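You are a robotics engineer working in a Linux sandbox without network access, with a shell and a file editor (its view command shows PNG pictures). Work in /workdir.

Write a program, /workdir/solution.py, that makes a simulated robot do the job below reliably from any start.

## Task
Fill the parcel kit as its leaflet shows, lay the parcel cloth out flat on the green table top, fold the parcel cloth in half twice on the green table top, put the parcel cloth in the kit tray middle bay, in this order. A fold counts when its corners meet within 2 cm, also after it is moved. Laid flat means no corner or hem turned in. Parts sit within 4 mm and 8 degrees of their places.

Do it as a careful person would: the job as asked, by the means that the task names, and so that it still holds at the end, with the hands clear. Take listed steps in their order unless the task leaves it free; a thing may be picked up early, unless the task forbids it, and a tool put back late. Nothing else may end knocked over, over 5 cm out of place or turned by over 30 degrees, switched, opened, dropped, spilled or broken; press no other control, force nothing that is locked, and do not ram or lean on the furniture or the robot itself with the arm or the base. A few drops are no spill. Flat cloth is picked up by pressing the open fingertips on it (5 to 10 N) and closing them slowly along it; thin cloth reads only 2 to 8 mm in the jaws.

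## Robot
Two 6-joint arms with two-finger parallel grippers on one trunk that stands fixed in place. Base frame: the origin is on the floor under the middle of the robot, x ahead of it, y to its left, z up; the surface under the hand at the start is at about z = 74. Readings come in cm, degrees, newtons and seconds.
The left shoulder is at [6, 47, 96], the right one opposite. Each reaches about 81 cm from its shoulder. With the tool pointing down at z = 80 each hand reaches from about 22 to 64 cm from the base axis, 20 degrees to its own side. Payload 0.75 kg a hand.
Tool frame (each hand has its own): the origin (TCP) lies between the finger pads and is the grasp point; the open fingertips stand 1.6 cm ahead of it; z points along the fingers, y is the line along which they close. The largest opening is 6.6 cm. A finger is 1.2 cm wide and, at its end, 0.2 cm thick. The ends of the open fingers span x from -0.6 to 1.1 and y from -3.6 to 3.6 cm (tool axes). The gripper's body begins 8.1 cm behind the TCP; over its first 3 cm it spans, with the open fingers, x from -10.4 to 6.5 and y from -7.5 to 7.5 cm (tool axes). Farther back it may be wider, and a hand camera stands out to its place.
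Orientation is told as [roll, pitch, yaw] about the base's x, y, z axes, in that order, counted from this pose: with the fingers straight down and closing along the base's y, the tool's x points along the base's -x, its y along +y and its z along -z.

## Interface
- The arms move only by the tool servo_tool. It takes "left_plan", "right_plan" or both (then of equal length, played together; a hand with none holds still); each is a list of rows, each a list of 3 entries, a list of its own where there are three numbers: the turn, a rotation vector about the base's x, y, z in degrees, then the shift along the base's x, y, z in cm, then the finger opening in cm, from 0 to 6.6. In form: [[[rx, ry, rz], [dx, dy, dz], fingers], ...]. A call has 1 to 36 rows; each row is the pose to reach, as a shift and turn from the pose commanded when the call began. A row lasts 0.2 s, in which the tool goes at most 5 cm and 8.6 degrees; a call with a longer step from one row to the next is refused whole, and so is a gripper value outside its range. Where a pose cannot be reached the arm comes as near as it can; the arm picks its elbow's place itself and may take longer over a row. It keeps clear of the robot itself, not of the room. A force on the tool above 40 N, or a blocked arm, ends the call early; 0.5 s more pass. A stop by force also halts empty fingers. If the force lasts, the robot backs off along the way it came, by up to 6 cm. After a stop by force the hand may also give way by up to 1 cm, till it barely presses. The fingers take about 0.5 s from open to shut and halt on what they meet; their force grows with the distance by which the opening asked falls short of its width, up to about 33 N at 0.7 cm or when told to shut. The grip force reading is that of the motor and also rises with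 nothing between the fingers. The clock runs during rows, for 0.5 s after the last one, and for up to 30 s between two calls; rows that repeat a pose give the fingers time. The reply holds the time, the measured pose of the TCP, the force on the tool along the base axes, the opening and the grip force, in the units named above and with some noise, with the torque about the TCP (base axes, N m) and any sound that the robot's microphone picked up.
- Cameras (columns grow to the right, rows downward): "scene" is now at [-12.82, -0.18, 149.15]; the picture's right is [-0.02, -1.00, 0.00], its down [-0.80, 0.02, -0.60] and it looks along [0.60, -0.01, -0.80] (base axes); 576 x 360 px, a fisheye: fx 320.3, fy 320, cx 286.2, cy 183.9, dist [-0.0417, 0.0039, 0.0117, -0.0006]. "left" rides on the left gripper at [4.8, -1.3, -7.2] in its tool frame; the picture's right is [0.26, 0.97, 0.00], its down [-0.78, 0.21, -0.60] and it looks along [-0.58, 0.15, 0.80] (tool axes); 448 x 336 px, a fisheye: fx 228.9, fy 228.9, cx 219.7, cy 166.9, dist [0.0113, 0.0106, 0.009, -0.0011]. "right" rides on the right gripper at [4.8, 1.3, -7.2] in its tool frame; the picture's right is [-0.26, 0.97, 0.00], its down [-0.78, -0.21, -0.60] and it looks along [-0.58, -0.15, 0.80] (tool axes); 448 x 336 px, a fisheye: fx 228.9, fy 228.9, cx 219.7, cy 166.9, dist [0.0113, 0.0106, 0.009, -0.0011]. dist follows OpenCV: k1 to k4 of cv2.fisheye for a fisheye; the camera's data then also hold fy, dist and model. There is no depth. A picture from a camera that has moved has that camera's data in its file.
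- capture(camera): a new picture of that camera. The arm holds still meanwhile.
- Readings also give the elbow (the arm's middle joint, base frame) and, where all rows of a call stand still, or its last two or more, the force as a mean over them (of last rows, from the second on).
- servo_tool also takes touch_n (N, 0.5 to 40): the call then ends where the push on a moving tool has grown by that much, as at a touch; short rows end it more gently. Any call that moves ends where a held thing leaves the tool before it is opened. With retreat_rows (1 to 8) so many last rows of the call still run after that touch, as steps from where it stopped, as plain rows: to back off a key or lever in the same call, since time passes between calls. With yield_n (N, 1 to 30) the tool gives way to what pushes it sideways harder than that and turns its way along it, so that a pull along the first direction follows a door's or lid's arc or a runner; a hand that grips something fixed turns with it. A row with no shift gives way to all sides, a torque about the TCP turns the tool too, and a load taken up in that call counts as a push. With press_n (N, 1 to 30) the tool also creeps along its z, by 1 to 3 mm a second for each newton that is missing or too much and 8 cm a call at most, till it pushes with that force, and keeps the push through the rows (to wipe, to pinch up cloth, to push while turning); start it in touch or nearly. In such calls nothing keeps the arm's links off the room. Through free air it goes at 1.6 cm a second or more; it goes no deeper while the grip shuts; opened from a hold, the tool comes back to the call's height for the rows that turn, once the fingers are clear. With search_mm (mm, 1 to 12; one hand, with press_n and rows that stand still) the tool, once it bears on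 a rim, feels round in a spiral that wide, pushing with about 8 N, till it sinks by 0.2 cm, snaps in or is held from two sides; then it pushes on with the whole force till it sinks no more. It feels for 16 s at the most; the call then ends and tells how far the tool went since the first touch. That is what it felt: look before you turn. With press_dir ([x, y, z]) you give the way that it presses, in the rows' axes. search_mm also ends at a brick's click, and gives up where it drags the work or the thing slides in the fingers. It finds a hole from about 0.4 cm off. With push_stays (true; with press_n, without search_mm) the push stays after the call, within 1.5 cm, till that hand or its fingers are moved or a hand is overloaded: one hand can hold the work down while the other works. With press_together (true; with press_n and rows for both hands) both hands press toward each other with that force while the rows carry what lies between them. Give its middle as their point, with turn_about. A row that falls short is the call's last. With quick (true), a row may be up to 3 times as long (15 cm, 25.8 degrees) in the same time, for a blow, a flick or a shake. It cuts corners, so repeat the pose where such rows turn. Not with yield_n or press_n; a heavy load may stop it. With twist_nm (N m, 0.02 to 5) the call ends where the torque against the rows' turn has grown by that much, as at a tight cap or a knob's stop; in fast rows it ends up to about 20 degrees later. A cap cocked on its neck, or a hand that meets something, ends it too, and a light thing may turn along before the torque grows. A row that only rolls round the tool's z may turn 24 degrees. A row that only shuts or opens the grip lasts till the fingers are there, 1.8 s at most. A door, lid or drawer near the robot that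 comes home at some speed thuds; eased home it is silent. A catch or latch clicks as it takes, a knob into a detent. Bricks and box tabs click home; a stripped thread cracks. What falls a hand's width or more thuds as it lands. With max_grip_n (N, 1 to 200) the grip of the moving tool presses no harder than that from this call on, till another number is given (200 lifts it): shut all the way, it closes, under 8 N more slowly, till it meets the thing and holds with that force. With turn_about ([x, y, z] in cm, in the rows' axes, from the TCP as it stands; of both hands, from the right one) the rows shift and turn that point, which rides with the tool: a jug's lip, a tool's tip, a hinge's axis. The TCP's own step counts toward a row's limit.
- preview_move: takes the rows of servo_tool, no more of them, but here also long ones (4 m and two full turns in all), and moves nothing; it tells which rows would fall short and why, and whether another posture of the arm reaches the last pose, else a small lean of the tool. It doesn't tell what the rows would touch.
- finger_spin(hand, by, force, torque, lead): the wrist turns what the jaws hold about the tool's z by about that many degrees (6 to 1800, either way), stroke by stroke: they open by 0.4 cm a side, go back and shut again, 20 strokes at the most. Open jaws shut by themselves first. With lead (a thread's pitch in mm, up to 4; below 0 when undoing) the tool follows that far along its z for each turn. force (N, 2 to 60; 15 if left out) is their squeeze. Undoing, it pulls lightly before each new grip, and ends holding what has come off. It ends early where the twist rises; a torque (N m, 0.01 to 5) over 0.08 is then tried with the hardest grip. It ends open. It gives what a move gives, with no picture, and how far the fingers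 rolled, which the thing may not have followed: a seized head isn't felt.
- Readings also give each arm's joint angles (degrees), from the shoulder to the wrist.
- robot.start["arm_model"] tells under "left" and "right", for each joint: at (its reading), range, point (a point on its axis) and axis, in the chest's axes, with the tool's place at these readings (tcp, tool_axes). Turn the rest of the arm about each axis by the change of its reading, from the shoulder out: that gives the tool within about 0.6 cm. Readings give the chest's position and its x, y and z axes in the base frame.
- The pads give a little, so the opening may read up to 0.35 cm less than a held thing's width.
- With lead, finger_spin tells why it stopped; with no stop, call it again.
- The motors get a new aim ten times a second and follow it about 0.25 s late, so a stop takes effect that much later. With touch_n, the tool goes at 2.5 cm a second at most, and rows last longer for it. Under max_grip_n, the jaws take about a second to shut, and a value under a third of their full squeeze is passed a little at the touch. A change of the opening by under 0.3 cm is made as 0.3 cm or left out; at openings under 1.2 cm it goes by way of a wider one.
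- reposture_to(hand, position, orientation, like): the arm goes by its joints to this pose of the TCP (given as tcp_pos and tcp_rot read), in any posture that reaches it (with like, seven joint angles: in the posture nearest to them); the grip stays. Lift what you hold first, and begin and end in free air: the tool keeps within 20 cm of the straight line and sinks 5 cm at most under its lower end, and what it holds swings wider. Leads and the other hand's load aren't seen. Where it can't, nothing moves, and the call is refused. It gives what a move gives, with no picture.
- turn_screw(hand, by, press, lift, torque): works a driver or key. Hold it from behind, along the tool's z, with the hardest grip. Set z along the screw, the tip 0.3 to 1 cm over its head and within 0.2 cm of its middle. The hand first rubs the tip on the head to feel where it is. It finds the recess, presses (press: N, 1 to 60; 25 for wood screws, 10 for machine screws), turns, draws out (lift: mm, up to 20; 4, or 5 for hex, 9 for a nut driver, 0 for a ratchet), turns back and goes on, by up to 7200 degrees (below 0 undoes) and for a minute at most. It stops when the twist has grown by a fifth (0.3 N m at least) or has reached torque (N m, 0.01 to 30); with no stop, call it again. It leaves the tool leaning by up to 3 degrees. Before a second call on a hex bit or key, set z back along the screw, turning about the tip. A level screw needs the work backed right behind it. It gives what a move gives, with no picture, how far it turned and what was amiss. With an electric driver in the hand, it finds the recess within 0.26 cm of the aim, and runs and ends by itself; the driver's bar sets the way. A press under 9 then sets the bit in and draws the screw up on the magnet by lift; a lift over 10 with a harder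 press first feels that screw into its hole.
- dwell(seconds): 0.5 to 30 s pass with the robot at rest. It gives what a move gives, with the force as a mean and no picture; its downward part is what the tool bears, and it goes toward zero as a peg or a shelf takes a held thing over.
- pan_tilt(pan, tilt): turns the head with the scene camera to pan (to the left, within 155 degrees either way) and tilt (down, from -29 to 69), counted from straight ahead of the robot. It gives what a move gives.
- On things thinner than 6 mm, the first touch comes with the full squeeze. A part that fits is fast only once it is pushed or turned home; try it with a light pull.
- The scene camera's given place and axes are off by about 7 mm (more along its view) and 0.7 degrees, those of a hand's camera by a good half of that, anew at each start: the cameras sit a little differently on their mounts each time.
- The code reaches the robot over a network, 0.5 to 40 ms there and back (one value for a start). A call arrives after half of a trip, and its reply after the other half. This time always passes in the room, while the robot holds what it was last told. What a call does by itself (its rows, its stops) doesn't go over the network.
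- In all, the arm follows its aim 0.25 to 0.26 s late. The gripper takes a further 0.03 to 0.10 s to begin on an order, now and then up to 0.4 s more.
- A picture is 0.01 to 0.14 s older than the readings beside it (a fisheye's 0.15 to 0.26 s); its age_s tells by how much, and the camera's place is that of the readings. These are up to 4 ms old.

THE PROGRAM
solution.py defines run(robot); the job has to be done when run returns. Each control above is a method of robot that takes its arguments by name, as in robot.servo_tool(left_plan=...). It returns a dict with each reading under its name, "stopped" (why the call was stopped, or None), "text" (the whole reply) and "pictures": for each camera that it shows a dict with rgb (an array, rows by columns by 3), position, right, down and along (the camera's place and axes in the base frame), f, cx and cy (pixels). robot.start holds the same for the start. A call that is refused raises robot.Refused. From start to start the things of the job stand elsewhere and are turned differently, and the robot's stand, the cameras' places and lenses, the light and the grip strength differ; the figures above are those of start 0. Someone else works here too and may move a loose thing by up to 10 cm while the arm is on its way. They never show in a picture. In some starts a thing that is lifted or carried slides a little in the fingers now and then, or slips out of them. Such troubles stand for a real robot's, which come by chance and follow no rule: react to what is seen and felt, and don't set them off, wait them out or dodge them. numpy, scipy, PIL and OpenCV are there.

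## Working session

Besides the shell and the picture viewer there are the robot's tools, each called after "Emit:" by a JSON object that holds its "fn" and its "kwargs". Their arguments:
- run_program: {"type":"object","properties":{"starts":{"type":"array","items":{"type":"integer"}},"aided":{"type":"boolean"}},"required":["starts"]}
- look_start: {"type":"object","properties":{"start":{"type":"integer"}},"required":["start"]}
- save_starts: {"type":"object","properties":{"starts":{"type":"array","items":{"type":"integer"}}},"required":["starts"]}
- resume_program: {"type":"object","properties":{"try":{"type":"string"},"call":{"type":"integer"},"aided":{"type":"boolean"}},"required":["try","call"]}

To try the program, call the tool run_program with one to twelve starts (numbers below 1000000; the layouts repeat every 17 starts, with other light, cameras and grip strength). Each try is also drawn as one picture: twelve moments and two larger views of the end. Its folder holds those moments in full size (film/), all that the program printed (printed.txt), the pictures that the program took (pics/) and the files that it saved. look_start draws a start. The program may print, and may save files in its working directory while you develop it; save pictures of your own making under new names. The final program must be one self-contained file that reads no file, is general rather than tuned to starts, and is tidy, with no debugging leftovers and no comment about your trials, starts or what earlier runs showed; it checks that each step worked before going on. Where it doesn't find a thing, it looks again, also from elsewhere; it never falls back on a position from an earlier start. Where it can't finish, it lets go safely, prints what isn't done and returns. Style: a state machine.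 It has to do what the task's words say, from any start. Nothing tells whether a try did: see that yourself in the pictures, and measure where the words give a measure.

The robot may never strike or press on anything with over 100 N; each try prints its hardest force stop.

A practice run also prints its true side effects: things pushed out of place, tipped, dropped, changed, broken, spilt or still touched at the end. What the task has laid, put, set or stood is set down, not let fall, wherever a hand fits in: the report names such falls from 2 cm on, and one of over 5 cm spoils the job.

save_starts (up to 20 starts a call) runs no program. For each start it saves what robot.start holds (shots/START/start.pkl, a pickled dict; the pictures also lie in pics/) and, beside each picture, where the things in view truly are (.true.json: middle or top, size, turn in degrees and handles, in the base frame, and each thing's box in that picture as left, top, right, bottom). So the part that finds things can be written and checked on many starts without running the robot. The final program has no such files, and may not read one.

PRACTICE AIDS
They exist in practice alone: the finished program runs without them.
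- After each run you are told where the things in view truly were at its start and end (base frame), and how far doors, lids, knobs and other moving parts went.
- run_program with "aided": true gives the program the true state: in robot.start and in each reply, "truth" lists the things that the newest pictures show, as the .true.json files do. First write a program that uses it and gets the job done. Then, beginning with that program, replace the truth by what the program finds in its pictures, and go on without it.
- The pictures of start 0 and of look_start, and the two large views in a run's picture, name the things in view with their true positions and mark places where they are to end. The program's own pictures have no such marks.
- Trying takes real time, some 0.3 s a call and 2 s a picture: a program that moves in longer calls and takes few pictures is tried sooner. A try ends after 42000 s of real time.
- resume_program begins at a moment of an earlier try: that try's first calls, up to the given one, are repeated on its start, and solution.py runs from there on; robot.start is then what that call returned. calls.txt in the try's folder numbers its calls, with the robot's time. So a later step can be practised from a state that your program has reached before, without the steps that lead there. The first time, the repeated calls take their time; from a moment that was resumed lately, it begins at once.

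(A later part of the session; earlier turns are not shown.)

```bash
cd /workdir; cat src/e_outline.py; cat src/z_job.py; cat dev/e13.py; cat dev/dbg.py
```

```text
# ---------------------------------------------------------------- seeing the cloth

LONG, SHORT = 41.5, 29.1


class Corner:
    """A tip of the cloth's outline, the heading into the cloth there, and how like a free corner it is."""

    def __init__(self, point, inward, score, index):
        self.point, self.inward, self.score, self.index = on_table(point), inward, score, index


class Outline:
    """What some views show of the cloth on the table, or of its part about a spot."""

    STEP = 0.2

    def __init__(self, views, front, spot=None, right=-48):
        low, high = ((0, right), (front + 60, 40)) if spot is None else (spot[:2] - 10, spot[:2] + 10)
        chart = self.chart = Chart((max(low[0], front + 0.3), low[1]), high, self.STEP)
        total, weights = 0, 1e-6
        for view in views:
            values, seen = chart.draw(view, view.covered(), TABLE + 0.15)
            weight = seen * (view.lens[0] / norm(on_table(chart.xy) - view.eye)) ** 2 * (4 - 3 * values)
            total, weights = total + weight * values, weights + weight
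        self.values, self.seen = np.float32(total / weights), np.uint8(weights > 1e-3)
        if low[0] < front + 0.3 and len(self.values) > 8:
            self.values[:7] = np.minimum(self.values[:7], cv2.dilate(self.values[7:8], np.ones((1, 9))))
        self.mask = largest(cv2.morphologyEx(np.uint8(self.values > 0.5), cv2.MORPH_OPEN, np.ones((3, 3))), 3)
        self.area = self.mask.sum() * self.STEP ** 2
        if self.area < (25 if spot is None else 5):
            raise Retry("the cloth is not in view")
        cells = cv2.findContours(np.uint8(self.mask), cv2.RETR_EXTERNAL, cv2.CHAIN_APPROX_NONE)[0][0][:, 0, ::-1]
        rim = chart.place(np.vstack([cells, cells[:1]]))
        arcs = np.r_[0, np.cumsum(norm(np.diff(rim, axis=0)))]
        rim = np.stack([np.interp(np.arange(0, arcs[-1], self.STEP), arcs, column) for column in rim.T], -1)
        self.rim = sum(np.roll(rim, k, 0) for k in (-1, 0, 1)) / 3
        self.sure = self.at(cv2.erode(self.seen, np.ones((5, 5)), borderValue=0), self.rim) > 0
        self.middle = on_table(chart.xy[self.mask].mean(0))

    def at(self, image, points):
        return sample(image, self.chart.cell(points)[..., ::-1])

    def corners(self):
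        """The tips of the outline, the likeliest corners first."""
        rim, count = self.rim, len(self.rim)
        sides, bows, straights, gaps = [], [], [], []
        for sense in (1, -1):
            arcs = rim[(np.arange(count)[:, None] + sense * np.arange(4, 50)) % count]
            side = unit(arcs[:, 12:17].mean(1) - arcs[:, :3].mean(1))
            across = side[:, ::-1] * (1, -1)
            offsets = np.abs(((arcs - arcs[:, :3].mean(1)[:, None]) * across[:, None]).sum(-1))
            sides.append(side)
            bows.append(offsets[:, :18].max(1))
            straights.append(np.cumprod(offsets < 0.3 + 0.015 * np.arange(46), 1).mean(1))
            gaps.append(((rim - arcs[:, :3].mean(1)) * across).sum(-1))
        angles = np.degrees(np.arccos(np.clip((sides[0] * sides[1]).sum(-1), -1, 1)))
        inward = unit(sides[0] + sides[1])
        scores = (np.exp(-0.5 * ((angles - 88) / 16) ** 2) / (1 + (np.hypot(*bows) / 0.45) ** 2)
                  / (1 + (np.hypot(*gaps) / 0.35) ** 2) * (0.3 + 0.7 * np.sqrt(straights[0] * straights[1])))
        scores = np.maximum(scores * (0.12 + 0.88 * self.sure), 0.04 * (1 - angles / 160))
        scores *= self.at(np.uint8(self.mask), rim + 1.5 * inward) > 0
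        corners = []
        while scores.max() > 0.005:
            k = scores.argmax()
            corners.append(Corner(rim[k] - 0.15 * inward[k], heading(inward[k]), scores[k], k))
            scores[norm(rim - rim[k]) < 3] = 0
        return corners

    def frame(self):
        """The four places along the rim, anticlockwise from the start of a long hem, that best suit the cloth's corners.

        Gives what speaks against them, their indices and their scores as corners.
        """
        scores = np.zeros(len(self.rim))
        for corner in self.corners():
            scores[corner.index] = corner.score
        indices = np.flatnonzero((scores > 0) | (np.arange(len(scores)) % 15 == 0))
        arcs = (indices - indices[:, None]) % len(self.rim) * self.STEP
        chords = norm(self.rim[indices] - self.rim[indices, None])
        long, short = (np.maximum(arcs - hem - over, 0) / 1.5 + np.maximum(hem - 2.5 - arcs, 0) / pleats
                       + 2 * np.maximum(chords - hem - 1.5, 0) - 0.8 * np.log(scores[indices] + 0.03)
                       for hem, over, pleats in ((LONG, 2, 4), (SHORT, 0.5, 12)))
        halves = np.where((0 < arcs[..., None]) & (arcs[..., None] < arcs[:, None]), long[..., None] + short, np.inf)
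        costs = halves.min(1) + halves.min(1).T
        a, c = np.unravel_index(costs.argmin(), costs.shape)
        four = indices[[a, halves[a, :, c].argmin(), c, halves[c, :, a].argmin()]]
        return costs.min(), four, scores[four]

    def foothold(self, index, inset):
        """The point nearest to a place on the rim that lies so far inside the outline."""
        depths = cv2.distanceTransform(np.pad(np.uint8(self.mask), 1), cv2.DIST_L2, 5)[1:-1, 1:-1] * self.STEP
        points = self.chart.xy[depths >= min(inset + self.STEP / 2, depths.max())]
        return on_table(points[norm(points - self.rim[index % len(self.rim)]).argmin()])

    def border(self, a, b, shares, reach):
        """How far the border lies to the right of the line from a to b, at these shares of it; nan where unseen."""
        steps = np.linspace(-reach, reach, 81)
        points = (a + shares[:, None] * (b - a))[:, None] + steps[:, None] * np.cross(unit(b - a), Z)
        values = self.at(self.values, points)
        inside = np.minimum.accumulate(np.maximum.accumulate(values[:, ::-1], 1)[:, ::-1], 1)
        known = (self.at(self.seen, points) > 0).all(1) & (inside[:, 0] > 0.9) & (inside[:, -1] < 0.1)
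        return np.where(known, reach * (2 * inside.mean(1) - 1), np.nan)

    def between(self, a, b):
        """The share of the rim that lies between two points on it, the shorter way round."""
        share = abs(norm(self.rim - a[:2]).argmin() - norm(self.rim - b[:2]).argmin()) / len(self.rim)
        return min(share, 1 - share)

    def quad(self):
        """The corners, anticlockwise, at which the outline's four straight sides meet."""
        corners = on_table(cv2.boxPoints(cv2.minAreaRect(np.float32(self.rim))))
        corners = corners[np.argsort(heading(corners - corners.mean(0)))]
        shares = np.linspace(0.12, 0.88, 30)
        for reach in (2.0, 0.8):
            lines = []
            for a, b in zip(corners, np.roll(corners, -1, 0)):
                ends = straight(shares, self.border(a, b, shares, reach))
                a, b = np.array([a, b]) + np.nan_to_num(ends)[:, None] * np.cross(unit(b - a), Z)
                lines.append(np.cross([*a[:2], 1], [*b[:2], 1]))
            meets = np.cross(np.roll(lines, 1, 0), lines)
            corners = on_table(meets[:, :2] / meets[:, 2:])
        return corners

    def chamfers(self, quad):
        """How much is missing of each of these corners, along its diagonal."""
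        return ((on_table(self.rim)[:, None] - quad) * bisectors(quad)).sum(-1).min(0)

    def fault(self, size, over, under, bow, chamfer=np.inf):
        """What keeps the outline from being a rectangle of this size, within these margins; None if nothing."""
        quad, rim = self.quad(), self.rim[self.sure]
        sides, chamfers = norm(np.roll(quad, -1, 0) - quad), self.chamfers(quad)
        misses = sides - np.tile(sorted(size, reverse=bool(sides[0] > sides[1])), 2)
        depths = np.array([cv2.pointPolygonTest(np.float32(quad[:, :2]), point, True) for point in rim.tolist()])
        clear = (norm(rim[:, None] - quad[:, :2]) > np.clip(2 * chamfers, 4, 12)).all(1)
        log('shape', sides, 'area', self.area / np.prod(size), 'depths', depths.min(initial=0), depths[clear].max(initial=0), 'chamfers', chamfers, 'sure', self.sure.mean())  # DBG
        if not -under <= misses.min() <= misses.max() <= over:
            return f"it measures {sides[::2].mean():.1f} by {sides[1::2].mean():.1f} cm"
        if max(-depths.min(initial=0), depths[clear].max(initial=0)) > bow:
            return "a side is not straight"
        return "a corner is turned in" if chamfers.max() > chamfer else None


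def bisectors(quad):
    """The directions that lead inward from its corners."""
    return unit(unit(np.roll(quad, 1, 0) - quad) + unit(np.roll(quad, -1, 0) - quad))


def straight(shares, values):
    """The values at shares 0 and 1 of a straight line through the known values, outliers left aside."""
    known = np.isfinite(values)
    if known.sum() < 4:
        return np.full(2, np.nan)
    factors, values = np.stack([1 - shares, shares], -1)[known], values[known]
    ends = np.full(2, np.median(values))
    for scale in (0.6, 0.3, 0.2, 0.2):
        weights = 1 / (1 + ((values - factors @ ends) / scale) ** 2)
        ends = np.linalg.solve(factors.T * weights @ factors + 0.02 * np.array([[1, -1], [-1, 1]]), factors.T @ (weights * values))
    return ends

# ---------------------------------------------------------------- the job

class Job:
    """The state machine. Each state gives the name of the next one."""

    PATIENCE = {"kit": 20, "cloth": 46}

    def __init__(self, robot):
        self.rig = Rig(robot)
        self.finder = Finder(self.rig)
        self.kit = Kit(self.rig, self.finder)
        self.cloth = Cloth(self.rig, self.finder)
        self.calibrated = False
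        self.views = []

    @property
    def carrier(self):
        return next((arm for arm in self.rig.arms[::-1] if arm.load), None)

    @property
    def progress(self):
        return sum(slot.thing is not None for slot in self.kit.slots) + self.cloth.stage

    def wake(self):
        rig = self.rig
        rig.call("pan_tilt", pan=-3, tilt=52)
        rig.must({arm: arm.line(arm.tcp, pose(pos(arm.tcp) * (0, 1, 0) + (28, 0, 106), DOWN)) for arm in rig.arms})
        rig.park(*rig.arms)
        return "calibrate"

    def calibrate(self):
        self.finder.overview()
        snap('scene', self.finder.scene)  # DBG
        self.views = self.finder.calibrate()
        self.calibrated = True
        return "survey"

    def survey(self):
        self.finder.look_around(self.views)
        for t in self.finder.parts: log(t.shape.name, t.T, dbg.truth(t) if t.T is not None else '')  # DBG
        self.views = []
        return "take"

    def take(self):
        return self.kit.take() if self.kit.slot else "inspect"

    def pass_on(self):
        self.kit.pass_block()
        return "seat"

    def set_down(self):
        self.kit.set_down(self.carrier)
        return "take"

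    def seat(self):
        self.kit.seat()
        return "take"

    def inspect(self):
        return self.cloth.inspect()

    def draw_out(self):
        return self.cloth.draw_out()

    def spread(self):
        return self.cloth.spread()

    def pull(self):
        return self.cloth.pull()

    def fetch(self):
        return self.cloth.fetch()

    def fold(self):
        return self.cloth.fold()

    def fold_over(self):
        return self.cloth.fold_over()

    def slide(self):
        return self.cloth.slide()

    def stow(self):
        return self.cloth.stow()

    def check(self):
        return self.cloth.check()

    def regain(self):
        """Lays down whatever of the cloth the hands still hold."""
        self.cloth.put_down()
        return "inspect"

    def recover(self):
        """Frees the hands, looks at everything anew, and goes back to the step that is due."""
        rig, finder, kit = self.rig, self.finder, self.kit
        for arm in rig.arms[::-1]:
            if arm.load and not holds(arm, arm.load.shape):
                if rig.other(arm).load is None:
                    arm.load.T = arm.tcp @ arm.held
                    finder.lose(arm.load)
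                arm.load = None
        if rig.left.load and rig.right.load:
            kit.let_go(rig.left, OPEN, 8)
        for arm in rig.arms:
            if not arm.load and arm.grip < 1:
                rig.fingers({arm: OPEN})
            rig.rise(arm)
        if not self.calibrated:
            rig.park(*rig.arms)
            return "calibrate"
        if not self.carrier:
            kit.check_slot()
        rig.park(*rig.arms)
        tray = finder.tray.T
        finder.refresh(finder.overview())
        snap('recover', finder.scene)  # DBG
        if not self.carrier:
            finder.look_around([finder.scene], (False, True), finder.trace)
            return "take"
        arm, thing = self.carrier, self.carrier.load
        moved = norm(pos(finder.tray.T) - pos(tray)) > 1
        crowded = kit.staging(arm, thing, arm.held, kit.free_spots(thing))[1] is None
        if thing.standing and thing.shape is kit.slot.shape and (moved or crowded):
            return "seat" if arm is rig.right else "pass on" if isinstance(thing.shape, Block) else "set down"
        return "set down"

    def give_up(self):
        """Puts down what the hands hold, and tells what is left to do."""
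        left = [f"the {slot.shape.name} is not in its place" for slot in self.kit.slots if not slot.thing]
        print("Not done:", "; ".join(left + list(Cloth.DUTIES[self.cloth.stage:])))
        for arm in self.rig.arms[::-1]:
            if arm.load:
                self.kit.abandon(arm)
        if not self.kit.slot:
            self.cloth.put_down()
        return "finish"

    def finish(self):
        for arm in self.rig.arms:
            self.rig.rise(arm)
        self.rig.park(*self.rig.arms)
        return "done"

    STATES = {"wake": wake, "calibrate": calibrate, "survey": survey, "take": take, "pass on": pass_on,
              "set down": set_down, "seat": seat, "recover": recover, "inspect": inspect, "draw out": draw_out,
              "pull": pull, "spread": spread, "fetch": fetch, "fold": fold, "fold over": fold_over,
              "slide": slide, "stow": stow, "check": check, "regain": regain, "give up": give_up, "finish": finish}

    def run(self, state="wake"):
        best, idle = self.progress, 0
        while state != "done":
            dbg.mark(self, state, globals())  # DBG
            try:
                state = self.STATES[state](self)
            except Retry as problem:
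                print(f"{state}: {problem}")
                log('RETRY', problem)  # DBG
                state = {"give up": "finish", "finish": "done"}.get(state, "recover" if self.kit.slot else "regain")
            best, idle = max(best, self.progress), 0 if self.progress > best else idle + 1
            if idle >= self.PATIENCE["kit" if self.kit.slot else "cloth"] and state not in ("give up", "finish", "done"):
                state = "give up"


def run(robot):
    if (again := dbg.resumed(robot, globals())): return again[0].run(again[1])  # DBG
    Job(robot).run()
# ---- dev: full aided run with variants
import os, time, traceback, json
def bias(job):
    A, B = [], []
    for t in job.finder.parts:
        c = [np.array(u['centre']) for u in dbg.STATE.get('truth') or [] if u['name'] == t.shape.name]
        if t.T is not None and c:
            c = min(c, key=lambda p: norm(p - t.middle))
            if norm(c - t.middle) < 2.5: A.append(c[:2]); B.append(t.middle[:2])
    if len(A) > 3:
        A, B = np.array(A), np.array(B); a, b = A - A.mean(0), B - B.mean(0)
        ang = np.degrees(np.arctan2((a[:, 0] * b[:, 1] - a[:, 1] * b[:, 0]).sum(), (a * b).sum()))
        R = turn(2, ang); dbg.BIAS[0] = pose(np.r_[B.mean(0), 0] - R @ np.r_[A.mean(0), 0], R); log('BIAS', len(A), ang, B.mean(0) - A.mean(0))
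def ticket():
    "a number that no other start of this run has drawn"
    d = '/workdir/dev/tickets/' + os.path.basename(os.getcwd())[:3]; os.makedirs(d, exist_ok=True)
    for k in range(99):
        try: os.close(os.open(f'{d}/{k}', os.O_CREAT | os.O_EXCL)); return k
        except FileExistsError: pass

def variant(k):
    return {'depth': (4.85, 4.1)[k % 2]}
def survey(job):
    n = job.survey(); bias(job); return n
CAP = 88
def run(robot):
    job, T0 = Job(robot), time.time()
    V = variant(ticket()); dbg.V.update({'quick': 1, 'keep': 1, 'go on': 1, 'trace': 1, 'veto': 3} | V); log('XP VARIANT', V)
    def wrap_state(name, f):
        def g(job):
            late = (time.time() - T0) / 60 - CAP
            if late > 0 and name not in ('finish', 'check', 'stow') or name == 'spread' and late > -22 or name in ('pull', 'untuck') and late > -12:
                log('TIME UP'); dbg.status('end'); return 'done'
            try:
                n = f(job); log('did', name, 'min', (time.time() - T0) / 60)
                return n
            except Retry:
                if name == 'check': log('XP failed', traceback.format_exc()[-200:]); return 'finish'
                raise
            except Exception as e:
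                log('EXCEPTION', traceback.format_exc()); raise Retry('EXCEPTION ' + repr(e)[:80])
        return g
    Job.STATES = {k: wrap_state(k, f) for k, f in (Job.STATES | {'survey': survey}).items()}
    Job.PATIENCE = {'kit': 14, 'cloth': 46}; job.run(); log('REAL MIN', (time.time() - T0) / 60, 'cpu', time.process_time())
import numpy as np, pickle, cv2, time, os
from PIL import Image
np.set_printoptions(suppress=True,linewidth=220,precision=2)
QUIET=[False]; ECHO=[False]; STATE={'t':0,'n':0}
def fmt(a):
    if isinstance(a,np.ndarray) and a.shape==(4,4):
        return 'P(%.2f %.2f %.2f|x %.1f|z %.3f %.3f %.3f)'%(*a[:3,3],np.degrees(np.arctan2(a[1,0],a[0,0])),*a[:3,2])
    if isinstance(a,(float,np.floating)): return '%.2f'%a
    if isinstance(a,(list,tuple)): return '('+' '.join(fmt(x) for x in a)+')'
    return str(a)
def log(*a):
    s='[%d %.0f] '%(STATE['n'],STATE['t'])+' '.join(fmt(x) for x in a)
    if ECHO[0]: print(s)
    elif not QUIET[0]:
        with open('log.txt','a') as f: f.write(s+'\n')
def keep(name,obj):
    if ECHO[0] or QUIET[0]: return
    os.makedirs('keep',exist_ok=True)
    pickle.dump(obj,open('keep/%s.pkl'%name,'wb'))
def overlay(view,items=(),z=1):
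    im=view.rgb.copy(); im[view.hidden>0]=im[view.hidden>0]//2+np.uint8([0,0,50])
    im=cv2.resize(im,None,fx=z,fy=z,interpolation=cv2.INTER_CUBIC)
    for k,it in enumerate(items):
        P=it[0].edges(it[1],view.eye)[0] if isinstance(it,tuple) else np.reshape(it,(-1,3))
        for u in (view.pixel(P)+.5)*z-.5: cv2.circle(im,(int(round(u[0])),int(round(u[1]))),1 if isinstance(it,tuple) else 2,[(0,255,255),(255,255,0),(255,0,255)][k%3],-1)
    return im
def snap(name,view,items=()):
    if ECHO[0] or QUIET[0]: return
    os.makedirs('dbg',exist_ok=True)
    im=view if isinstance(view,np.ndarray) else overlay(view,items,2)
    Image.fromarray(im).save('dbg/%04d_%s.jpg'%(STATE['n'],name.replace(' ','_')),quality=90)
def truth(thing):
    """the true entry nearest to a thing's supposed middle, as text"""
    try:
        T=thing.T;m=thing.middle if hasattr(thing.shape,'length') else T[:3,3]-T[:3,2]*thing.shape.half[2]
        t=min((t for t in STATE['truth'] if t['name']==thing.shape.name),key=lambda t:np.linalg.norm(t['centre']-m))
        return 'mine-true %s true %s yaw %s tilt %s'%((m-t['centre']).round(2),t['centre'],t.get('yaw'),t.get('tilt'))
    except Exception as e: return ''
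def _shared(G): return {k:v for k,v in G.items() if k in ('TRAY','BLACK','PINK','REEL','BOTTLE','CANDLE','WAX','SEAL','LEAFLET')}
def checkpoint(job,state,G):
    if ECHO[0] or QUIET[0]: return
    ids={id(v):k for k,v in _shared(G).items()};ids[id(job.rig.robot)]='robot'
    class P(pickle.Pickler):
        def persistent_id(s,o):
            if isinstance(o,type) and G.get(o.__name__) is o: return 'class '+o.__name__
            return ids.get(id(o))
        def reducer_override(s,o):
            if type(o).__name__=='View': return (object.__new__,(type(o),),dict(o.__dict__,maps=None))
            return NotImplemented
    os.makedirs('keep',exist_ok=True)
    P(open('keep/ck%04d.pkl'%STATE['n'],'wb'),2).dump((job,state,dict(STATE)))
def restore(path,robot,G):
    class U(pickle.Unpickler):
        def persistent_load(s,k): return robot if k=='robot' else G[k[6:]] if k.startswith('class ') else G[k]
    job,state,st=U(open(path,'rb')).load();STATE.update(st)
    import glob; fs=glob.glob(os.path.dirname(path)+'/view*.pkl')
    if fs: BIAS[0]=pickle.load(open(sorted(fs)[-1],'rb'))['bias']
    return job,state
def resumed(robot,G):
    """(job,state) if this run is a resume; dev/resume.json maps 'time' of the moment to a checkpoint"""
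    import glob,json
    if robot.start.get('time',0)<1: return None
    best=None
    for d in open('/workdir/dev/resume.txt').read().split():
        for l in open(f'/workdir/runs/{d}/log.txt'):
            if ' CHECKPOINT ' in l:
                w=l.split();k=w.index('CHECKPOINT');miss=abs(float(w[k+2])-robot.start['left_tcp_pos'][0])+abs(float(w[k+3])-robot.start['right_tcp_pos'][1])+abs(float(w[k+4])-robot.start['time'])/20
                if best is None or miss<=best[0]: best=(miss,f'/workdir/runs/{d}/keep/ck%04d.pkl'%int(w[k+1]))
    job,state=restore(best[1],robot,G);log('resumed',best)
    return job,state
def mark(job,state,G):
    log('STATE',state,'CHECKPOINT',STATE['n'],job.rig.left.fk(job.rig.left.q)[0,3],job.rig.right.fk(job.rig.right.q)[1,3],float(STATE['t']))
    checkpoint(job,state,G)
# ---- cloth
V={}; BIAS=[np.eye(4)]
def tc():
    return next((t for t in STATE.get('truth') or [] if t['name']=='parcel cloth'),None)
def own():
    t=tc(); return None if not t or 'own_corners' not in t else np.array(t['own_corners'])@BIAS[0][:3,:3].T+BIAS[0][:3,3]
def view(c,v,name='v'):
    if ECHO[0] or QUIET[0]: return
    name+='-'+(v.arm.name if v.arm else 'scene'); snap(name,v.rgb)
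    if V.get('keep'): keep('view%04d_%s'%(STATE['n'],name),dict(rgb=v.rgb,lens=v.lens,frame=v.frame,hidden=v.hidden,reference=v.reference,arm=v.arm and v.arm.name,truth=STATE.get('truth') or [],tcps=[b.tcp for b in c.rig.arms],bias=BIAS[0],tray=c.rig.things[0].T,leaflet=c.rig.things[3].T))
def status(name):
    C=own()
    if C is not None:
        D=np.linalg.norm(C[:,None]-C,axis=-1)
        log('TRUE',name,C.round(2).tolist(),'open',tc()['lies_open'],'top',tc()['top_z'],'d01 %.1f d32 %.1f d03 %.1f d12 %.1f max %.1f'%(D[0,1],D[3,2],D[0,3],D[1,2],D.max()))
def shots(c,name):
    if not V.get('shots'): return
    for a in [a for a in c.rig.arms if a.tcp[0,3]>18 and abs(a.tcp[1,3])<56][:2]+[None]*(name!='pinched'): view(c,c.rig.picture(a),name)
    status(name); log('widths',[a.width for a in c.rig.arms],[a.tcp[:3,3] for a in c.rig.arms])
def crease(c,across):
    C=own()
    if C is None: return ''
    out=[]
    for a,b in (c.rig.arms,c.rig.arms[::-1]):
        p,q=[x.tcp[:3,:3]@(.25,0,1.6)+x.tcp[:3,3] for x in (a,b)]; d=(C-p)@across; near=np.linalg.norm(C-p,axis=1)<np.linalg.norm(C-q,axis=1)
        out.append(d[near].round(2).tolist())
    return 'true offsets %s'%out
def outline(c,vs):
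    status('look')
    if ECHO[0] or QUIET[0]: return
    o=c.outline; m=o.middle; H=27; st=H/195; g=np.arange(H,-H,-st)[:390]; P=np.stack(np.meshgrid(g+m[0],g+m[1],[74.15],indexing='ij'),-1)[:,:,0]; acc=0;w=0
    for v in vs:
        k=v.sees(P)*(1/np.linalg.norm(P-v.eye,axis=-1))**8; u=v.pixel(P).astype(np.float32); acc=acc+k[...,None]*cv2.remap(v.rgb,u[...,0],u[...,1],cv2.INTER_LINEAR); w=w+k
    im=np.ascontiguousarray(np.uint8(acc/(w[...,None]+1e-40))); U=lambda p:(int(round((m[1]+H-p[1])/st)),int(round((m[0]+H-p[0])/st)))
    for p,s in zip(o.rim,o.sure): cv2.circle(im,U(p),0,(0,0,255) if s else (255,0,255))
    for k,p in enumerate(own() if own() is not None else []): cv2.circle(im,U(p),2,(255,0,0),-1); cv2.putText(im,str(k),U(p-(2,0,0)),0,.4,(255,0,0),1)
    for k in o.corners()[:6]:
        a=np.radians(k.inward); cv2.line(im,U(k.point),U(k.point+2.3*np.array([np.cos(a),np.sin(a),0])),(0,255,255),1); cv2.putText(im,'%d'%(100*k.score),U(k.point+(1,0,0)),0,.45,(255,255,0),1)
    cv2.putText(im,'%.0f %.0f'%tuple(m[:2]),(300,385),0,.45,(255,255,255),1); snap('top',im)
def behind(corner,folds,share):
    """the true verdict, where there is one"""
    C=own()
    if C is None or not V.get('true behind'): return share
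    near=C[np.argsort(np.linalg.norm(C[:,:2]-corner[:2],axis=1))[:2*folds]]
    low=near[:,2].min()<75.6; log('true behind',low,near[:,2]); return float(low)
def quick(c,name,arm=None,corner=None):
    "perhaps one hand picture, and the true tips"
    if not V.get('quick'): return
    if arm: view(c,c.rig.picture(arm),name)
    C=own(); nm=np.linalg.norm
    if C is None: return
    D=nm(C[:,None]-C,axis=-1); H=nm(C[:,None,:2]-C[:,:2],axis=-1); P=np.array([.25,0,1.6])
    near=[(a.name[0],k,t.round(1).tolist()) for a in c.rig.arms for k in range(4) for t in [a.tcp[:3,:3].T@(C[k]-a.tcp[:3,3])-P] if nm(t)<8 and a.width<3]
    log('XP',name,'spread %.1f (3d %.1f)'%(H.max(),D.max()),'rel',(C-np.r_[C[:,:2].mean(0),74]).round(1).tolist(),'mean',C.mean(0)[:2],*(['corner',corner[:2]] if corner is not None else []),*(['tool',near,[a.width for a in c.rig.arms]] if near else []))
    return H.max()
def scene(c,name):
    if V.get('quick'): view(c,c.rig.picture(),name); quick(c,name)
def trace(rig,name):
    C=own() if V.get('trace') and name=='servo_tool' and not (ECHO[0] or QUIET[0]) else None
    if C is not None:
        import json
        with open('trace.txt','a') as f: f.write(json.dumps([STATE['n'],C.round(2).tolist(),[(a.tcp[:3,:3]@(.25,0,1.6)+a.tcp[:3,3]).round(2).tolist()+[a.width] for a in rig.arms],tc()['lies_open']])+'\n')
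RR=np.array([(-14.6,20.6),(14.6,20.6),(14.6,-20.6),(-14.6,-20.6)])
def errors(C):
    "how far each true corner lies inward of the best rectangle: (across, along)"
    best=None; C=C[:,:2]; norm=lambda a:np.linalg.norm(a,axis=-1)
    for M in (RR,RR*(1,-1)):
        for drop in (None,0,1,2,3):
            k=[i for i in range(4) if i!=drop]; a=M[k]-M[k].mean(0); b=C[k]-C[k].mean(0)
            t=np.arctan2((a[:,0]*b[:,1]-a[:,1]*b[:,0]).sum(),(a*b).sum()); Q=np.array([[np.cos(t),-np.sin(t)],[np.sin(t),np.cos(t)]])
            d=((M-M[k].mean(0))@Q.T+C[k].mean(0)-C)@Q*np.sign(M); s=np.minimum(norm(d),1.2).sum()
            if best is None or s<best[0]: best=(s,d)
    return best[1]
def verdict(c,fault):
    C=own()
    if C is None or ECHO[0] or QUIET[0]: return fault
    if c.folds:
        log('XP verdict',c.folds,fault); quick(c,'looked')
        return None if V.get('go on') else fault
    e=errors(C); worst=np.linalg.norm(e,axis=1).max()
    log('XP verdict',0,fault,'| worst %.1f'%worst,e.round(1).tolist(),'z',(C[:,2]-74).round(1).tolist(),'open',tc()['lies_open'],c.remedies)
    if not fault and worst>1.5 and V.get('veto',0)>0: V['veto']-=1; return 'VETO'
    return fault
```

```bash
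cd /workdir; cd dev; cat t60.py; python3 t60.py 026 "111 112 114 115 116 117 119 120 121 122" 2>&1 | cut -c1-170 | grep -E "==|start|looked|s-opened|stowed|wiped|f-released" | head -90
```

```text
# fold / stow history: t60.py RUN "starts" [names]
import sys,re,numpy as np
np.set_printoptions(suppress=True,linewidth=200,precision=1)
def rows(run,s):
    out=[]
    for l in open(f'/workdir/runs/{run}_start{s}/log.txt'):
        m=re.match(r'\[(\d+) \d+\] XP (\S+(?: fold| slide)?) spread (\S+) \(3d (\S+)\) rel (.*?) mean \[(.*?)\]',l)
        if m:
            C=np.array([float(x) for x in re.findall(r'-?\d+\.\d+',m[5])]).reshape(4,3); C[:,:2]+=[float(x) for x in m[6].split()]
            out.append((m[2],int(m[1]),C))
        elif ' lifted ' in l: out.append(('lift',0,' '.join(l.split()[3:])))
    return out
if __name__=='__main__':
  for s in sys.argv[2].split():
    R=rows(sys.argv[1],s); print('==',s); k0=next((i for i,r in enumerate(R) if r[0]=='f-taken'),1)-1
    for name,n,C in R[k0:]:
        if name=='lift': print('     lift',C); continue
        if len(sys.argv)>3 and name not in sys.argv[3].split(','): continue
        d=lambda i,j:C[i]-C[j]; far=np.linalg.norm(C[:,None]-C,axis=-1); H=np.linalg.norm(C[:,None,:2]-C[:,:2],axis=-1)
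        if far.max()>12:
            P=[(0,1),(3,2)] if far[0,1]<far[0,3] else [(0,3),(1,2)]
            print('  %4d %-12s'%(n,name),*['c%d-c%d %s'%(j,i,d(j,i)) for i,j in P])
        else:
            o=np.argsort(C[:,2]); print('  %4d %-12s %.1f/%.1f'%(n,name,H.max(),far.max()),*['c%d %s'%(k,C[k]-np.r_[C[0,:2],0]) for k in range(4)])
== 111
   470 f-released   c1-c0 [ 2.1 -1.5  0.5] c2-c3 [ 0.7 -2.2 -0.3]
   474 looked       c1-c0 [ 2.1 -1.5  0.5] c2-c3 [ 0.7 -2.2 -0.3]
   504 wiped        3.0/3.9 c0 [0.  0.  0.1] c1 [ 2.2 -1.4  0.3] c2 [ 1.3 -2.7  2.6] c3 [ 1.4 -1.8  1.3]
   509 wiped        2.6/2.7 c0 [0.  0.  0.1] c1 [ 2.3 -1.3  0.3] c2 [ 1.  -0.1  1.7] c3 [ 1.9 -1.8  0.8]
   513 looked       2.6/2.7 c0 [0.  0.  0.1] c1 [ 2.3 -1.3  0.3] c2 [ 1.  -0.1  1.7] c3 [ 1.9 -1.8  0.8]
== 112
   497 f-released   c1-c0 [ 2.4 -1.1 -0.3] c2-c3 [ 0.8  0.2 -0.6]
   501 looked       c1-c0 [ 2.4 -1.1 -0.3] c2-c3 [ 0.8  0.2 -0.6]
   559 wiped        c1-c0 [ 2.6 -0.7 -0.2] c2-c3 [10.7 -9.4 -1.3]
   564 wiped        c1-c0 [ 2.6 -0.7 -0.1] c2-c3 [ 10.9 -10.   -0.9]
== 114
   443 f-released   c1-c0 [ 0.6 -0.3 -0.3] c2-c3 [ 1.4 -0.3  0. ]
   447 looked       c1-c0 [ 0.6 -0.3 -0.3] c2-c3 [ 1.4 -0.3  0. ]
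   476 wiped        2.9/3.1 c0 [0.  0.  0.6] c1 [ 0.6 -0.3  0.3] c2 [ 1.5 -2.3  2. ] c3 [0.3 0.3 1.9]
   481 wiped        1.9/1.9 c0 [0.  0.  0.6] c1 [ 0.6 -0.3  0.3] c2 [ 1.3 -0.8  1.5] c3 [0.1 0.7 1.4]
   486 looked       1.9/1.9 c0 [0.  0.  0.6] c1 [ 0.6 -0.3  0.3] c2 [ 1.3 -0.8  1.5] c3 [0.1 0.7 1.4]
   507 looked       1.8/1.8 c0 [0.  0.  0.6] c1 [-0.3 -0.6  0.3] c2 [-0.8 -1.3  1.4] c3 [ 0.6 -0.2  1.4]
   528 s-opened     2.6/2.7 c0 [0.  0.  1.2] c1 [ 0.5 -0.7  1.3] c2 [-2.1 -0.5  1.8] c3 [-0.1  0.   1.9]
   530 stowed       2.6/2.7 c0 [0.  0.  1.2] c1 [ 0.5 -0.7  1.3] c2 [-2.1 -0.5  1.8] c3 [-0.1  0.   1.9]
== 115
   417 f-released   c1-c0 [ 0.6  0.  -0.2] c2-c3 [ 0.2  0.  -0.9]
   421 looked       c1-c0 [ 0.6  0.  -0.2] c2-c3 [ 0.2  0.  -0.9]
   479 wiped        2.1/3.2 c0 [0.  0.  0.1] c1 [0.9 0.5 0.1] c2 [0.8 0.2 1.7] c3 [1.6 1.3 2.5]
   484 wiped        2.5/2.9 c0 [0.  0.  0.1] c1 [0.9 0.4 0.1] c2 [0.6 1.2 1.3] c3 [1.3 2.1 1.7]
== 116
   385 f-released   c1-c0 [ 0.  -0.2 -0.3] c2-c3 [ 0.9 -0.2  0. ]
   389 looked       c1-c0 [ 0.  -0.2 -0.3] c2-c3 [ 0.9 -0.2  0. ]
   418 wiped        1.5/2.2 c0 [0.  0.  0.4] c1 [ 0.  -0.2  0.1] c2 [ 0.8 -1.   2. ] c3 [0.4 0.4 1.3]
   423 wiped        0.9/1.6 c0 [0.  0.  0.4] c1 [-0.1 -0.1  0.1] c2 [ 0.7 -0.2  1.5] c3 [0.3 0.6 1.1]
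   427 looked       0.9/1.6 c0 [0.  0.  0.4] c1 [-0.1 -0.1  0.1] c2 [ 0.7 -0.2  1.5] c3 [0.3 0.6 1.1]
   444 looked       0.9/1.7 c0 [0.  0.  0.4] c1 [-0.1  0.2  0.1] c2 [-0.2 -0.7  1.5] c3 [ 0.6 -0.3  1.1]
   496 s-opened     2.5/2.8 c0 [0.  0.  3.3] c1 [0.3 0.3 3.2] c2 [-2.1  0.9  1.9] c3 [-1.3 -0.7  3.9]
   498 stowed       2.5/2.8 c0 [0.  0.  3.3] c1 [0.3 0.3 3.2] c2 [-2.1  0.9  1.9] c3 [-1.3 -0.7  3.9]
== 117
   438 f-released   c1-c0 [-1.1 -0.8  0.3] c2-c3 [ 0.6 -0.7 -0.4]
   442 looked       c1-c0 [-1.1 -0.8  0.3] c2-c3 [ 0.6 -0.7 -0.4]
   488 wiped        7.8/7.9 c0 [0.  0.  0.2] c1 [-0.9 -0.7  0.3] c2 [ 3.4 -4.   0.6] c3 [1.5 3.6 1.6]
   493 wiped        4.7/4.9 c0 [0.  0.  0.2] c1 [-0.8 -0.6  0.3] c2 [1.5 3.4 1.5] c3 [1.4 3.6 1.6]
   498 looked       4.7/4.9 c0 [0.  0.  0.2] c1 [-0.8 -0.6  0.3] c2 [1.5 3.4 1.5] c3 [1.4 3.6 1.6]
   518 looked       4.7/4.9 c0 [0.  0.  0.2] c1 [-0.5  0.9  0.3] c2 [ 3.2 -1.9  1.5] c3 [ 3.4 -1.8  1.6]
   539 s-opened     4.2/4.3 c0 [0.  0.  0.7] c1 [0.2 0.2 0.5] c2 [ 3.4 -0.3  2. ] c3 [ 4.1 -0.8  1.9]
   541 stowed       4.2/4.3 c0 [0.  0.  0.7] c1 [0.2 0.2 0.5] c2 [ 3.4 -0.3  2. ] c3 [ 4.1 -0.8  1.9]
== 119
== 120
   421 f-released   c1-c0 [ 2.5 -0.9 -0.6] c2-c3 [ 0.9  0.4 -0.1]
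   425 looked       c1-c0 [ 2.5 -0.9 -0.6] c2-c3 [ 0.9  0.4 -0.1]
   454 wiped        3.3/3.5 c0 [0.  0.  0.6] c1 [ 2.7 -0.6  0.3] c2 [ 1.8 -0.3  1.6] c3 [1.5 2.5 1.5]
   459 wiped        3.5/3.7 c0 [0.  0.  0.6] c1 [ 2.6 -0.6  0.3] c2 [1.6 0.8 1.3] c3 [1.4 2.7 1.3]
   464 looked       3.5/3.7 c0 [0.  0.  0.6] c1 [ 2.6 -0.6  0.3] c2 [1.6 0.8 1.3] c3 [1.4 2.7 1.3]
   485 looked       3.4/3.5 c0 [0.  0.  0.6] c1 [-0.9 -2.5  0.3] c2 [ 0.6 -1.7  1.3] c3 [ 2.4 -1.8  1.3]
   536 s-opened     2.4/2.8 c0 [0.  0.  1.1] c1 [-0.8 -2.3  0.7] c2 [-0.4 -1.1  1.7] c3 [ 1.2 -1.5  2.5]
   538 stowed       2.4/2.8 c0 [0.  0.  1.1] c1 [-0.8 -2.3  0.7] c2 [-0.4 -1.1  1.7] c3 [ 1.2 -1.5  2.5]
== 121
   370 f-released   c1-c0 [-1.4 -0.2 -0.1] c2-c3 [ 0.5 -0.3 -0.4]
   374 looked       c1-c0 [-1.4 -0.2 -0.1] c2-c3 [ 0.5 -0.3 -0.4]
   403 wiped        2.0/2.6 c0 [0.  0.  0.3] c1 [-1.3 -0.4  0.1] c2 [-0.4 -1.8  2.1] c3 [-0.8  0.2  1.5]
   408 wiped        1.2/1.6 c0 [0.  0.  0.3] c1 [-1.2 -0.3  0.1] c2 [-0.4 -0.4  1.5] c3 [-0.8  0.6  0.9]
   413 looked       1.2/1.6 c0 [0.  0.  0.3] c1 [-1.2 -0.3  0.1] c2 [-0.4 -0.4  1.5] c3 [-0.8  0.6  0.9]
   433 looked       1.4/1.6 c0 [0.  0.  0.3] c1 [-0.4  1.3  0.1] c2 [-0.5  0.5  1.5] c3 [0.5 0.9 0.9]
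   454 s-opened     2.2/2.6 c0 [0.  0.  0.7] c1 [0.7 0.6 0.5] c2 [-1.5  0.8  1.9] c3 [-0.1  0.6  1.5]
   456 stowed       2.2/2.6 c0 [0.  0.  0.7] c1 [0.7 0.6 0.5] c2 [-1.5  0.8  1.9] c3 [-0.1  0.6  1.5]
== 122
   399 f-released   c1-c0 [-1.6 -0.4 -0.6] c2-c3 [ 0.7 -0.6 -0.3]
   403 looked       c1-c0 [-1.6 -0.4 -0.6] c2-c3 [ 0.7 -0.6 -0.3]
   447 wiped        1.4/2.2 c0 [0.  0.  0.3] c1 [-1.3 -0.4  0.2] c2 [-0.4 -0.8  2.2] c3 [-0.2  0.1  2. ]
   452 wiped        1.5/1.9 c0 [0.  0.  0.3] c1 [-1.3 -0.2  0.2] c2 [-0.7  0.7  1.5] c3 [-0.7  1.2  1.4]
   456 looked       1.5/1.9 c0 [0.  0.  0.3] c1 [-1.3 -0.2  0.2] c2 [-0.7  0.7  1.5] c3 [-0.7  1.2  1.4]
   475 looked       1.5/1.9 c0 [0.  0.  0.3] c1 [-0.2  1.3  0.2] c2 [0.7 0.7 1.5] c3 [1.1 0.5 1.4]
   496 s-opened     2.2/2.3 c0 [0.  0.  1.4] c1 [0.  0.9 1.1] c2 [-1.7  1.4  2. ] c3 [-0.4  0.1  2.7]
   498 stowed       2.2/2.3 c0 [0.  0.  1.4] c1 [0.  0.9 1.1] c2 [-1.7  1.4  2. ] c3 [-0.4  0.1  2.7]
```

```bash
cd /workdir/dev; cat t61.py | head -30; python3 t61.py 025 "99 100 101 102 103 104 106 107 108 109" 2>&1 | cut -c1-200 | head -60; grep -n "way = np.array(\[(-\|dbg.V.get('tow\|'tow'" ../src_025/h_cloth.py ../src_022/h_cloth.py | cut -c1-260
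```

```text
# tow stages: absolute x, z of the tips
import sys,numpy as np,json
from t60 import rows
for s in sys.argv[2].split():
    R=rows(sys.argv[1],s); k=max(i for i,r in enumerate(R) if r[0]=='s-before'); T={json.loads(l)[0]:json.loads(l) for l in open(f'/workdir/runs/{sys.argv[1]}_start{s}/trace.txt')}
    print('==',s,[r[2] for r in R[k:] if r[0]=='lift'])
    for name,n,C in R[k:]:
        if name in('lift','stowed'): continue
        t=T[max(m for m in T if m<=n)][2][1]
        print('  %-9s hand %5.1f %4.1f |'%(name,t[0],t[2]-74),'x',' '.join('%5.1f'%C[i,0] for i in (1,0,3,2)),'| z',' '.join('%4.1f'%C[i,2] for i in (1,0,3,2)),'| reach',' '.join('%4.1f'%np.hypot(C[i,0]-t[0],C[i,2]+74-t[2]) for i in (1,0,3,2)))
== 99 ['0 ((right 5.50 0.35))']
  s-before  hand  57.7  5.1 | x  75.4  75.6  76.1  75.4 | z  0.1  0.1  1.2  1.6 | reach 18.3 18.5 18.8 18.0
  s-taken   hand  60.4  1.9 | x  75.0  75.0  75.5  74.8 | z  0.1  0.1  1.2  1.6 | reach 14.8 14.8 15.2 14.5
  s-raised  hand  51.6  7.4 | x  63.6  63.5  63.8  63.0 | z  0.1  0.1  1.2  1.6 | reach 14.1 14.0 13.7 12.8
  s-half    hand  38.6  5.6 | x  53.0  52.6  52.5  51.2 | z  0.2  3.5  4.1  4.6 | reach 15.4 14.2 14.0 12.6
  s-landed  hand  32.1  1.7 | x  50.3  47.8  47.8  46.5 | z  0.5  0.5  1.7  2.2 | reach 18.2 15.7 15.6 14.3
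  s-opened  hand  31.2 11.7 | x  50.3  47.8  47.7  46.5 | z  0.5  0.5  1.7  2.1 | reach 22.2 20.1 19.3 18.1
== 100 ['0 ((right 5.50 0.35))']
  s-before  hand  51.9  5.2 | x  69.0  68.6  71.6  69.6 | z  0.1  0.1  0.9  1.6 | reach 17.9 17.5 20.2 18.1
  s-taken   hand  54.9  2.0 | x  69.3  68.8  71.9  70.0 | z  0.1  0.1  0.9  1.4 | reach 14.5 14.0 17.0 15.0
  s-raised  hand  46.5  7.4 | x  57.4  56.8  59.8  58.0 | z  0.1  0.1  0.9  1.4 | reach 13.1 12.6 14.8 13.0
  s-half    hand  33.5  5.8 | x  48.4  45.4  48.6  46.0 | z  2.9  2.9  3.6  4.6 | reach 15.2 12.3 15.3 12.6
  s-landed  hand  27.0  1.8 | x  43.7  40.8  43.9  41.9 | z  0.6  0.5  1.4  1.6 | reach 16.7 13.9 16.9 14.9
  s-opened  hand  26.0 12.0 | x  43.9  40.9  43.9  42.0 | z  0.6  0.5  1.4  1.5 | reach 21.2 18.8 20.9 19.2
== 101 ['0 ((right 5.50 0.70))']
  s-before  hand  57.7  4.9 | x  74.1  73.7  76.6  76.0 | z  0.1  0.5  0.6  0.5 | reach 17.1 16.6 19.4 18.8
  s-taken   hand  60.5  1.9 | x  74.9  74.6  77.5  76.9 | z  0.1  0.5  0.6  0.4 | reach 14.5 14.2 17.0 16.5
  s-raised  hand  52.1  8.8 | x  62.8  62.3  65.3  64.4 | z  0.1  0.5  0.8  0.3 | reach 13.7 13.1 15.4 14.9
  s-half    hand  40.1  9.5 | x  52.6  53.9  55.2  53.5 | z  0.3  2.0  1.3  2.4 | reach 15.5 15.7 17.2 15.1
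  s-landed  hand  32.6  1.5 | x  50.1  49.8  50.7  49.4 | z  0.5  0.9  2.1  0.9 | reach 17.5 17.2 18.1 16.8
  s-opened  hand  31.6 11.5 | x  50.1  49.8  50.7  49.4 | z  0.5  0.9  2.1  0.9 | reach 21.5 21.1 21.3 20.7
== 102 ['0 ((right 5.50 0.92))']
  s-before  hand  52.5  4.8 | x  71.1  70.7  71.1  69.9 | z  0.1  0.3  1.3  0.6 | reach 19.2 18.8 18.9 17.9
  s-taken   hand  55.1  1.9 | x  72.4  71.9  72.3  71.1 | z  0.1  0.3  1.3  0.6 | reach 17.4 16.9 17.2 16.1
  s-raised  hand  47.1  9.0 | x  59.8  59.3  59.6  58.5 | z  0.1  0.3  1.3  0.6 | reach 15.5 15.0 14.7 14.1
  s-half    hand  35.1  9.7 | x  49.6  49.3  49.9  48.4 | z  0.1  0.3  0.9  1.8 | reach 17.4 17.0 17.2 15.5
  s-landed  hand  27.6  1.6 | x  45.3  45.0  45.0  43.5 | z  0.5  0.9  1.8  0.9 | reach 17.7 17.4 17.4 15.9
  s-opened  hand  26.7 11.6 | x  45.3  45.0  45.0  43.5 | z  0.5  0.9  1.8  0.9 | reach 21.6 21.2 20.7 19.9
== 103 ['0 ((right 5.50 0.67))']
  s-before  hand  59.6  5.2 | x  76.6  76.6  79.4  77.0 | z  0.1  0.1  1.1  0.5 | reach 17.7 17.7 20.2 18.0
  s-taken   hand  62.2  1.9 | x  77.5  77.6  80.3  77.7 | z  0.1  0.1  1.1  0.4 | reach 15.4 15.5 18.1 15.6
  s-raised  hand  53.4  7.2 | x  66.3  66.2  69.0  66.2 | z  0.1  0.1  1.1  0.4 | reach 14.7 14.6 16.8 14.5
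  s-half    hand  43.5  2.9 | x  58.2  58.1  60.8  57.8 | z  0.1  0.1  1.1  0.6 | reach 15.0 14.9 17.3 14.4
  s-landed  hand  34.2  1.8 | x  50.7  50.5  51.2  49.6 | z  0.6  0.5  3.5  1.1 | reach 16.5 16.3 17.1 15.4
  s-opened  hand  33.3 11.9 | x  50.7  50.5  51.2  49.7 | z  0.6  0.5  3.5  1.0 | reach 20.8 20.7 19.8 19.8
== 104 ['0 ((right 5.50 0.28))']
  s-before  hand  54.5  5.0 | x  71.3  71.7  72.7  71.8 | z  0.1  0.2  0.9  1.5 | reach 17.6 17.9 18.7 17.7
  s-taken   hand  57.1  2.0 | x  71.8  72.2  72.9  71.4 | z  0.1  0.3  0.8  1.6 | reach 14.9 15.3 15.9 14.4
  s-raised  hand  47.8  7.5 | x  61.0  61.4  62.1  60.7 | z  0.1  0.3  0.9  1.5 | reach 15.1 15.4 15.7 14.2
  s-half    hand  34.8  5.6 | x  50.4  49.8  50.5  49.2 | z  0.1  1.5  2.3  4.4 | reach 16.5 15.5 16.0 14.4
  s-landed  hand  28.6  1.6 | x  46.9  46.1  46.4  45.0 | z  1.6  1.0  1.7  1.9 | reach 18.3 17.5 17.8 16.4
  s-opened  hand  27.5 11.6 | x  46.9  46.2  46.4  45.0 | z  1.6  1.0  1.7  1.9 | reach 21.8 21.5 21.4 20.0
== 106 ['0 ((right 5.50 0.40))']
  s-before  hand  58.3  5.2 | x  75.5  75.1  76.6  75.7 | z  0.1  0.2  1.2  1.1 | reach 17.9 17.5 18.7 17.9
  s-taken   hand  61.0  1.8 | x  75.5  75.1  76.6  75.7 | z  0.1  0.2  1.2  1.1 | reach 14.6 14.2 15.7 14.8
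  s-raised  hand  52.1  9.0 | x  62.5  62.1  63.6  62.7 | z  0.1  0.2  1.2  1.1 | reach 13.7 13.3 13.9 13.2
  s-half    hand  40.0  9.6 | x  53.3  52.2  53.8  52.2 | z  0.5  3.4  4.1  4.5 | reach 16.1 13.6 14.8 13.2
  s-landed  hand  32.6  1.6 | x  50.2  47.6  49.1  47.8 | z  0.5  0.6  1.6  1.6 | reach 17.6 15.0 16.5 15.2
  s-opened  hand  31.4 11.6 | x  50.2  47.6  49.1  47.8 | z  0.5  0.6  1.6  1.6 | reach 21.8 19.5 20.3 19.1
== 107 ['0 ((right 5.50 0.36))']
  s-before  hand  52.9  5.3 | x  71.0  71.4  71.6  70.3 | z  0.1  0.3  1.2  1.6 | reach 18.8 19.1 19.1 17.7
  s-taken   hand  55.6  1.9 | x  71.4  71.7  71.7  70.7 | z  0.1  0.3  1.2  1.6 | reach 15.8 16.1 16.1 15.1
  s-raised  hand  47.1  8.8 | x  58.9  59.2  59.1  58.0 | z  0.1  0.3  1.2  1.6 | reach 14.7 14.8 14.2 13.1
  s-half    hand  35.2  9.5 | x  48.4  49.5  49.8  49.0 | z  0.1  1.5  2.7  3.7 | reach 16.2 16.5 16.1 15.0
  s-landed  hand  27.8  1.6 | x  45.1  44.6  44.2  43.4 | z  0.5  0.7  1.6  2.1 | reach 17.3 16.8 16.4 15.6
  s-opened  hand  26.5 11.5 | x  45.1  44.6  44.2  43.3 | z  0.5  0.7  1.6  2.1 | reach 21.5 21.0 20.2 19.2
== 108 ['0 ((right 5.50 0.82))']
  s-before  hand  58.8  4.9 | x  75.1  75.2  76.7  64.3 | z  0.1  0.2  1.7  0.6 | reach 17.0 17.1 18.2  7.0
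  s-taken   hand  61.2  1.8 | x  75.3  75.4  76.9  64.8 | z  0.1  0.2  1.7  1.2 | reach 14.2 14.3 15.7  3.6
  s-raised  hand  52.0  7.3 | x  63.0  62.9  64.3  56.1 | z  0.1  0.2  1.9  4.9 | reach 13.1 13.0 13.4  4.7
../src_025/h_cloth.py:554:        way = np.array([(-13, 7.5), (-6, 7), (0, 5.5), (4, 3.8), (11.3 - grab.opening + 0.5, 1.8)]) @ (inward, Z)
../src_025/h_cloth.py:555:        if 'tow' in dbg.V: way = np.array(dbg.V['tow']) @ (inward, Z)  # DBG
../src_022/h_cloth.py:528:        way = np.array([(-13, 7.5), (-6, 7), (0, 5.5), (4, 3.8), (11.3 - grab.opening + 0.5, 1.8)]) @ (inward, Z)
```

```bash
cd /workdir; ls runs/026_start121/dbg | tail -14; ls runs/026_start121 runs/026_start121/film | head -40; python3 - <<'E'
from PIL import Image
import glob
rows=[]
for s in (121,114,122):
    fs=sorted(glob.glob(f'runs/026_start{s}/dbg/*'))
    pick=[[f for f in fs if k in f][-1] for k in ('s-taken','s-half','s-landed','check')]
    rows.append([Image.open(f).convert('RGB') for f in pick])
W,H=448,336
im=Image.new('RGB',(W*3,H*3))
for r,row in enumerate(rows):
    a,b,c,d=row
    im.paste(a.resize((W,H)),(0,r*H)); im.paste(c.resize((W,H)),(W,r*H)); im.paste(d.resize((W,H)),(2*W,r*H))
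im.save('pics/a.png')
E
```

```text
0413_top.jpg
0413_v-scene.jpg
0416_v-right.jpg
0429_v-right.jpg
0430_v-scene.jpg
0432_v-right.jpg
0433_top.jpg
0433_v-scene.jpg
0436_v-right.jpg
0446_s-taken-right.jpg
0448_s-raised-scene.jpg
0450_s-half-scene.jpg
0452_s-landed-right.jpg
0456_check-right.jpg
runs/026_start121:
calls.txt
dbg
film
film.png
keep
log.txt
pics
printed.txt
solution.py
trace.txt

runs/026_start121/film:
00_0s.png
01_38s.png
02_111s.png
03_164s.png
04_256s.png
05_354s.png
06_557s.png
07_659s.png
08_752s.png
09_835s.png
10_870s.png
11_912s.png
```

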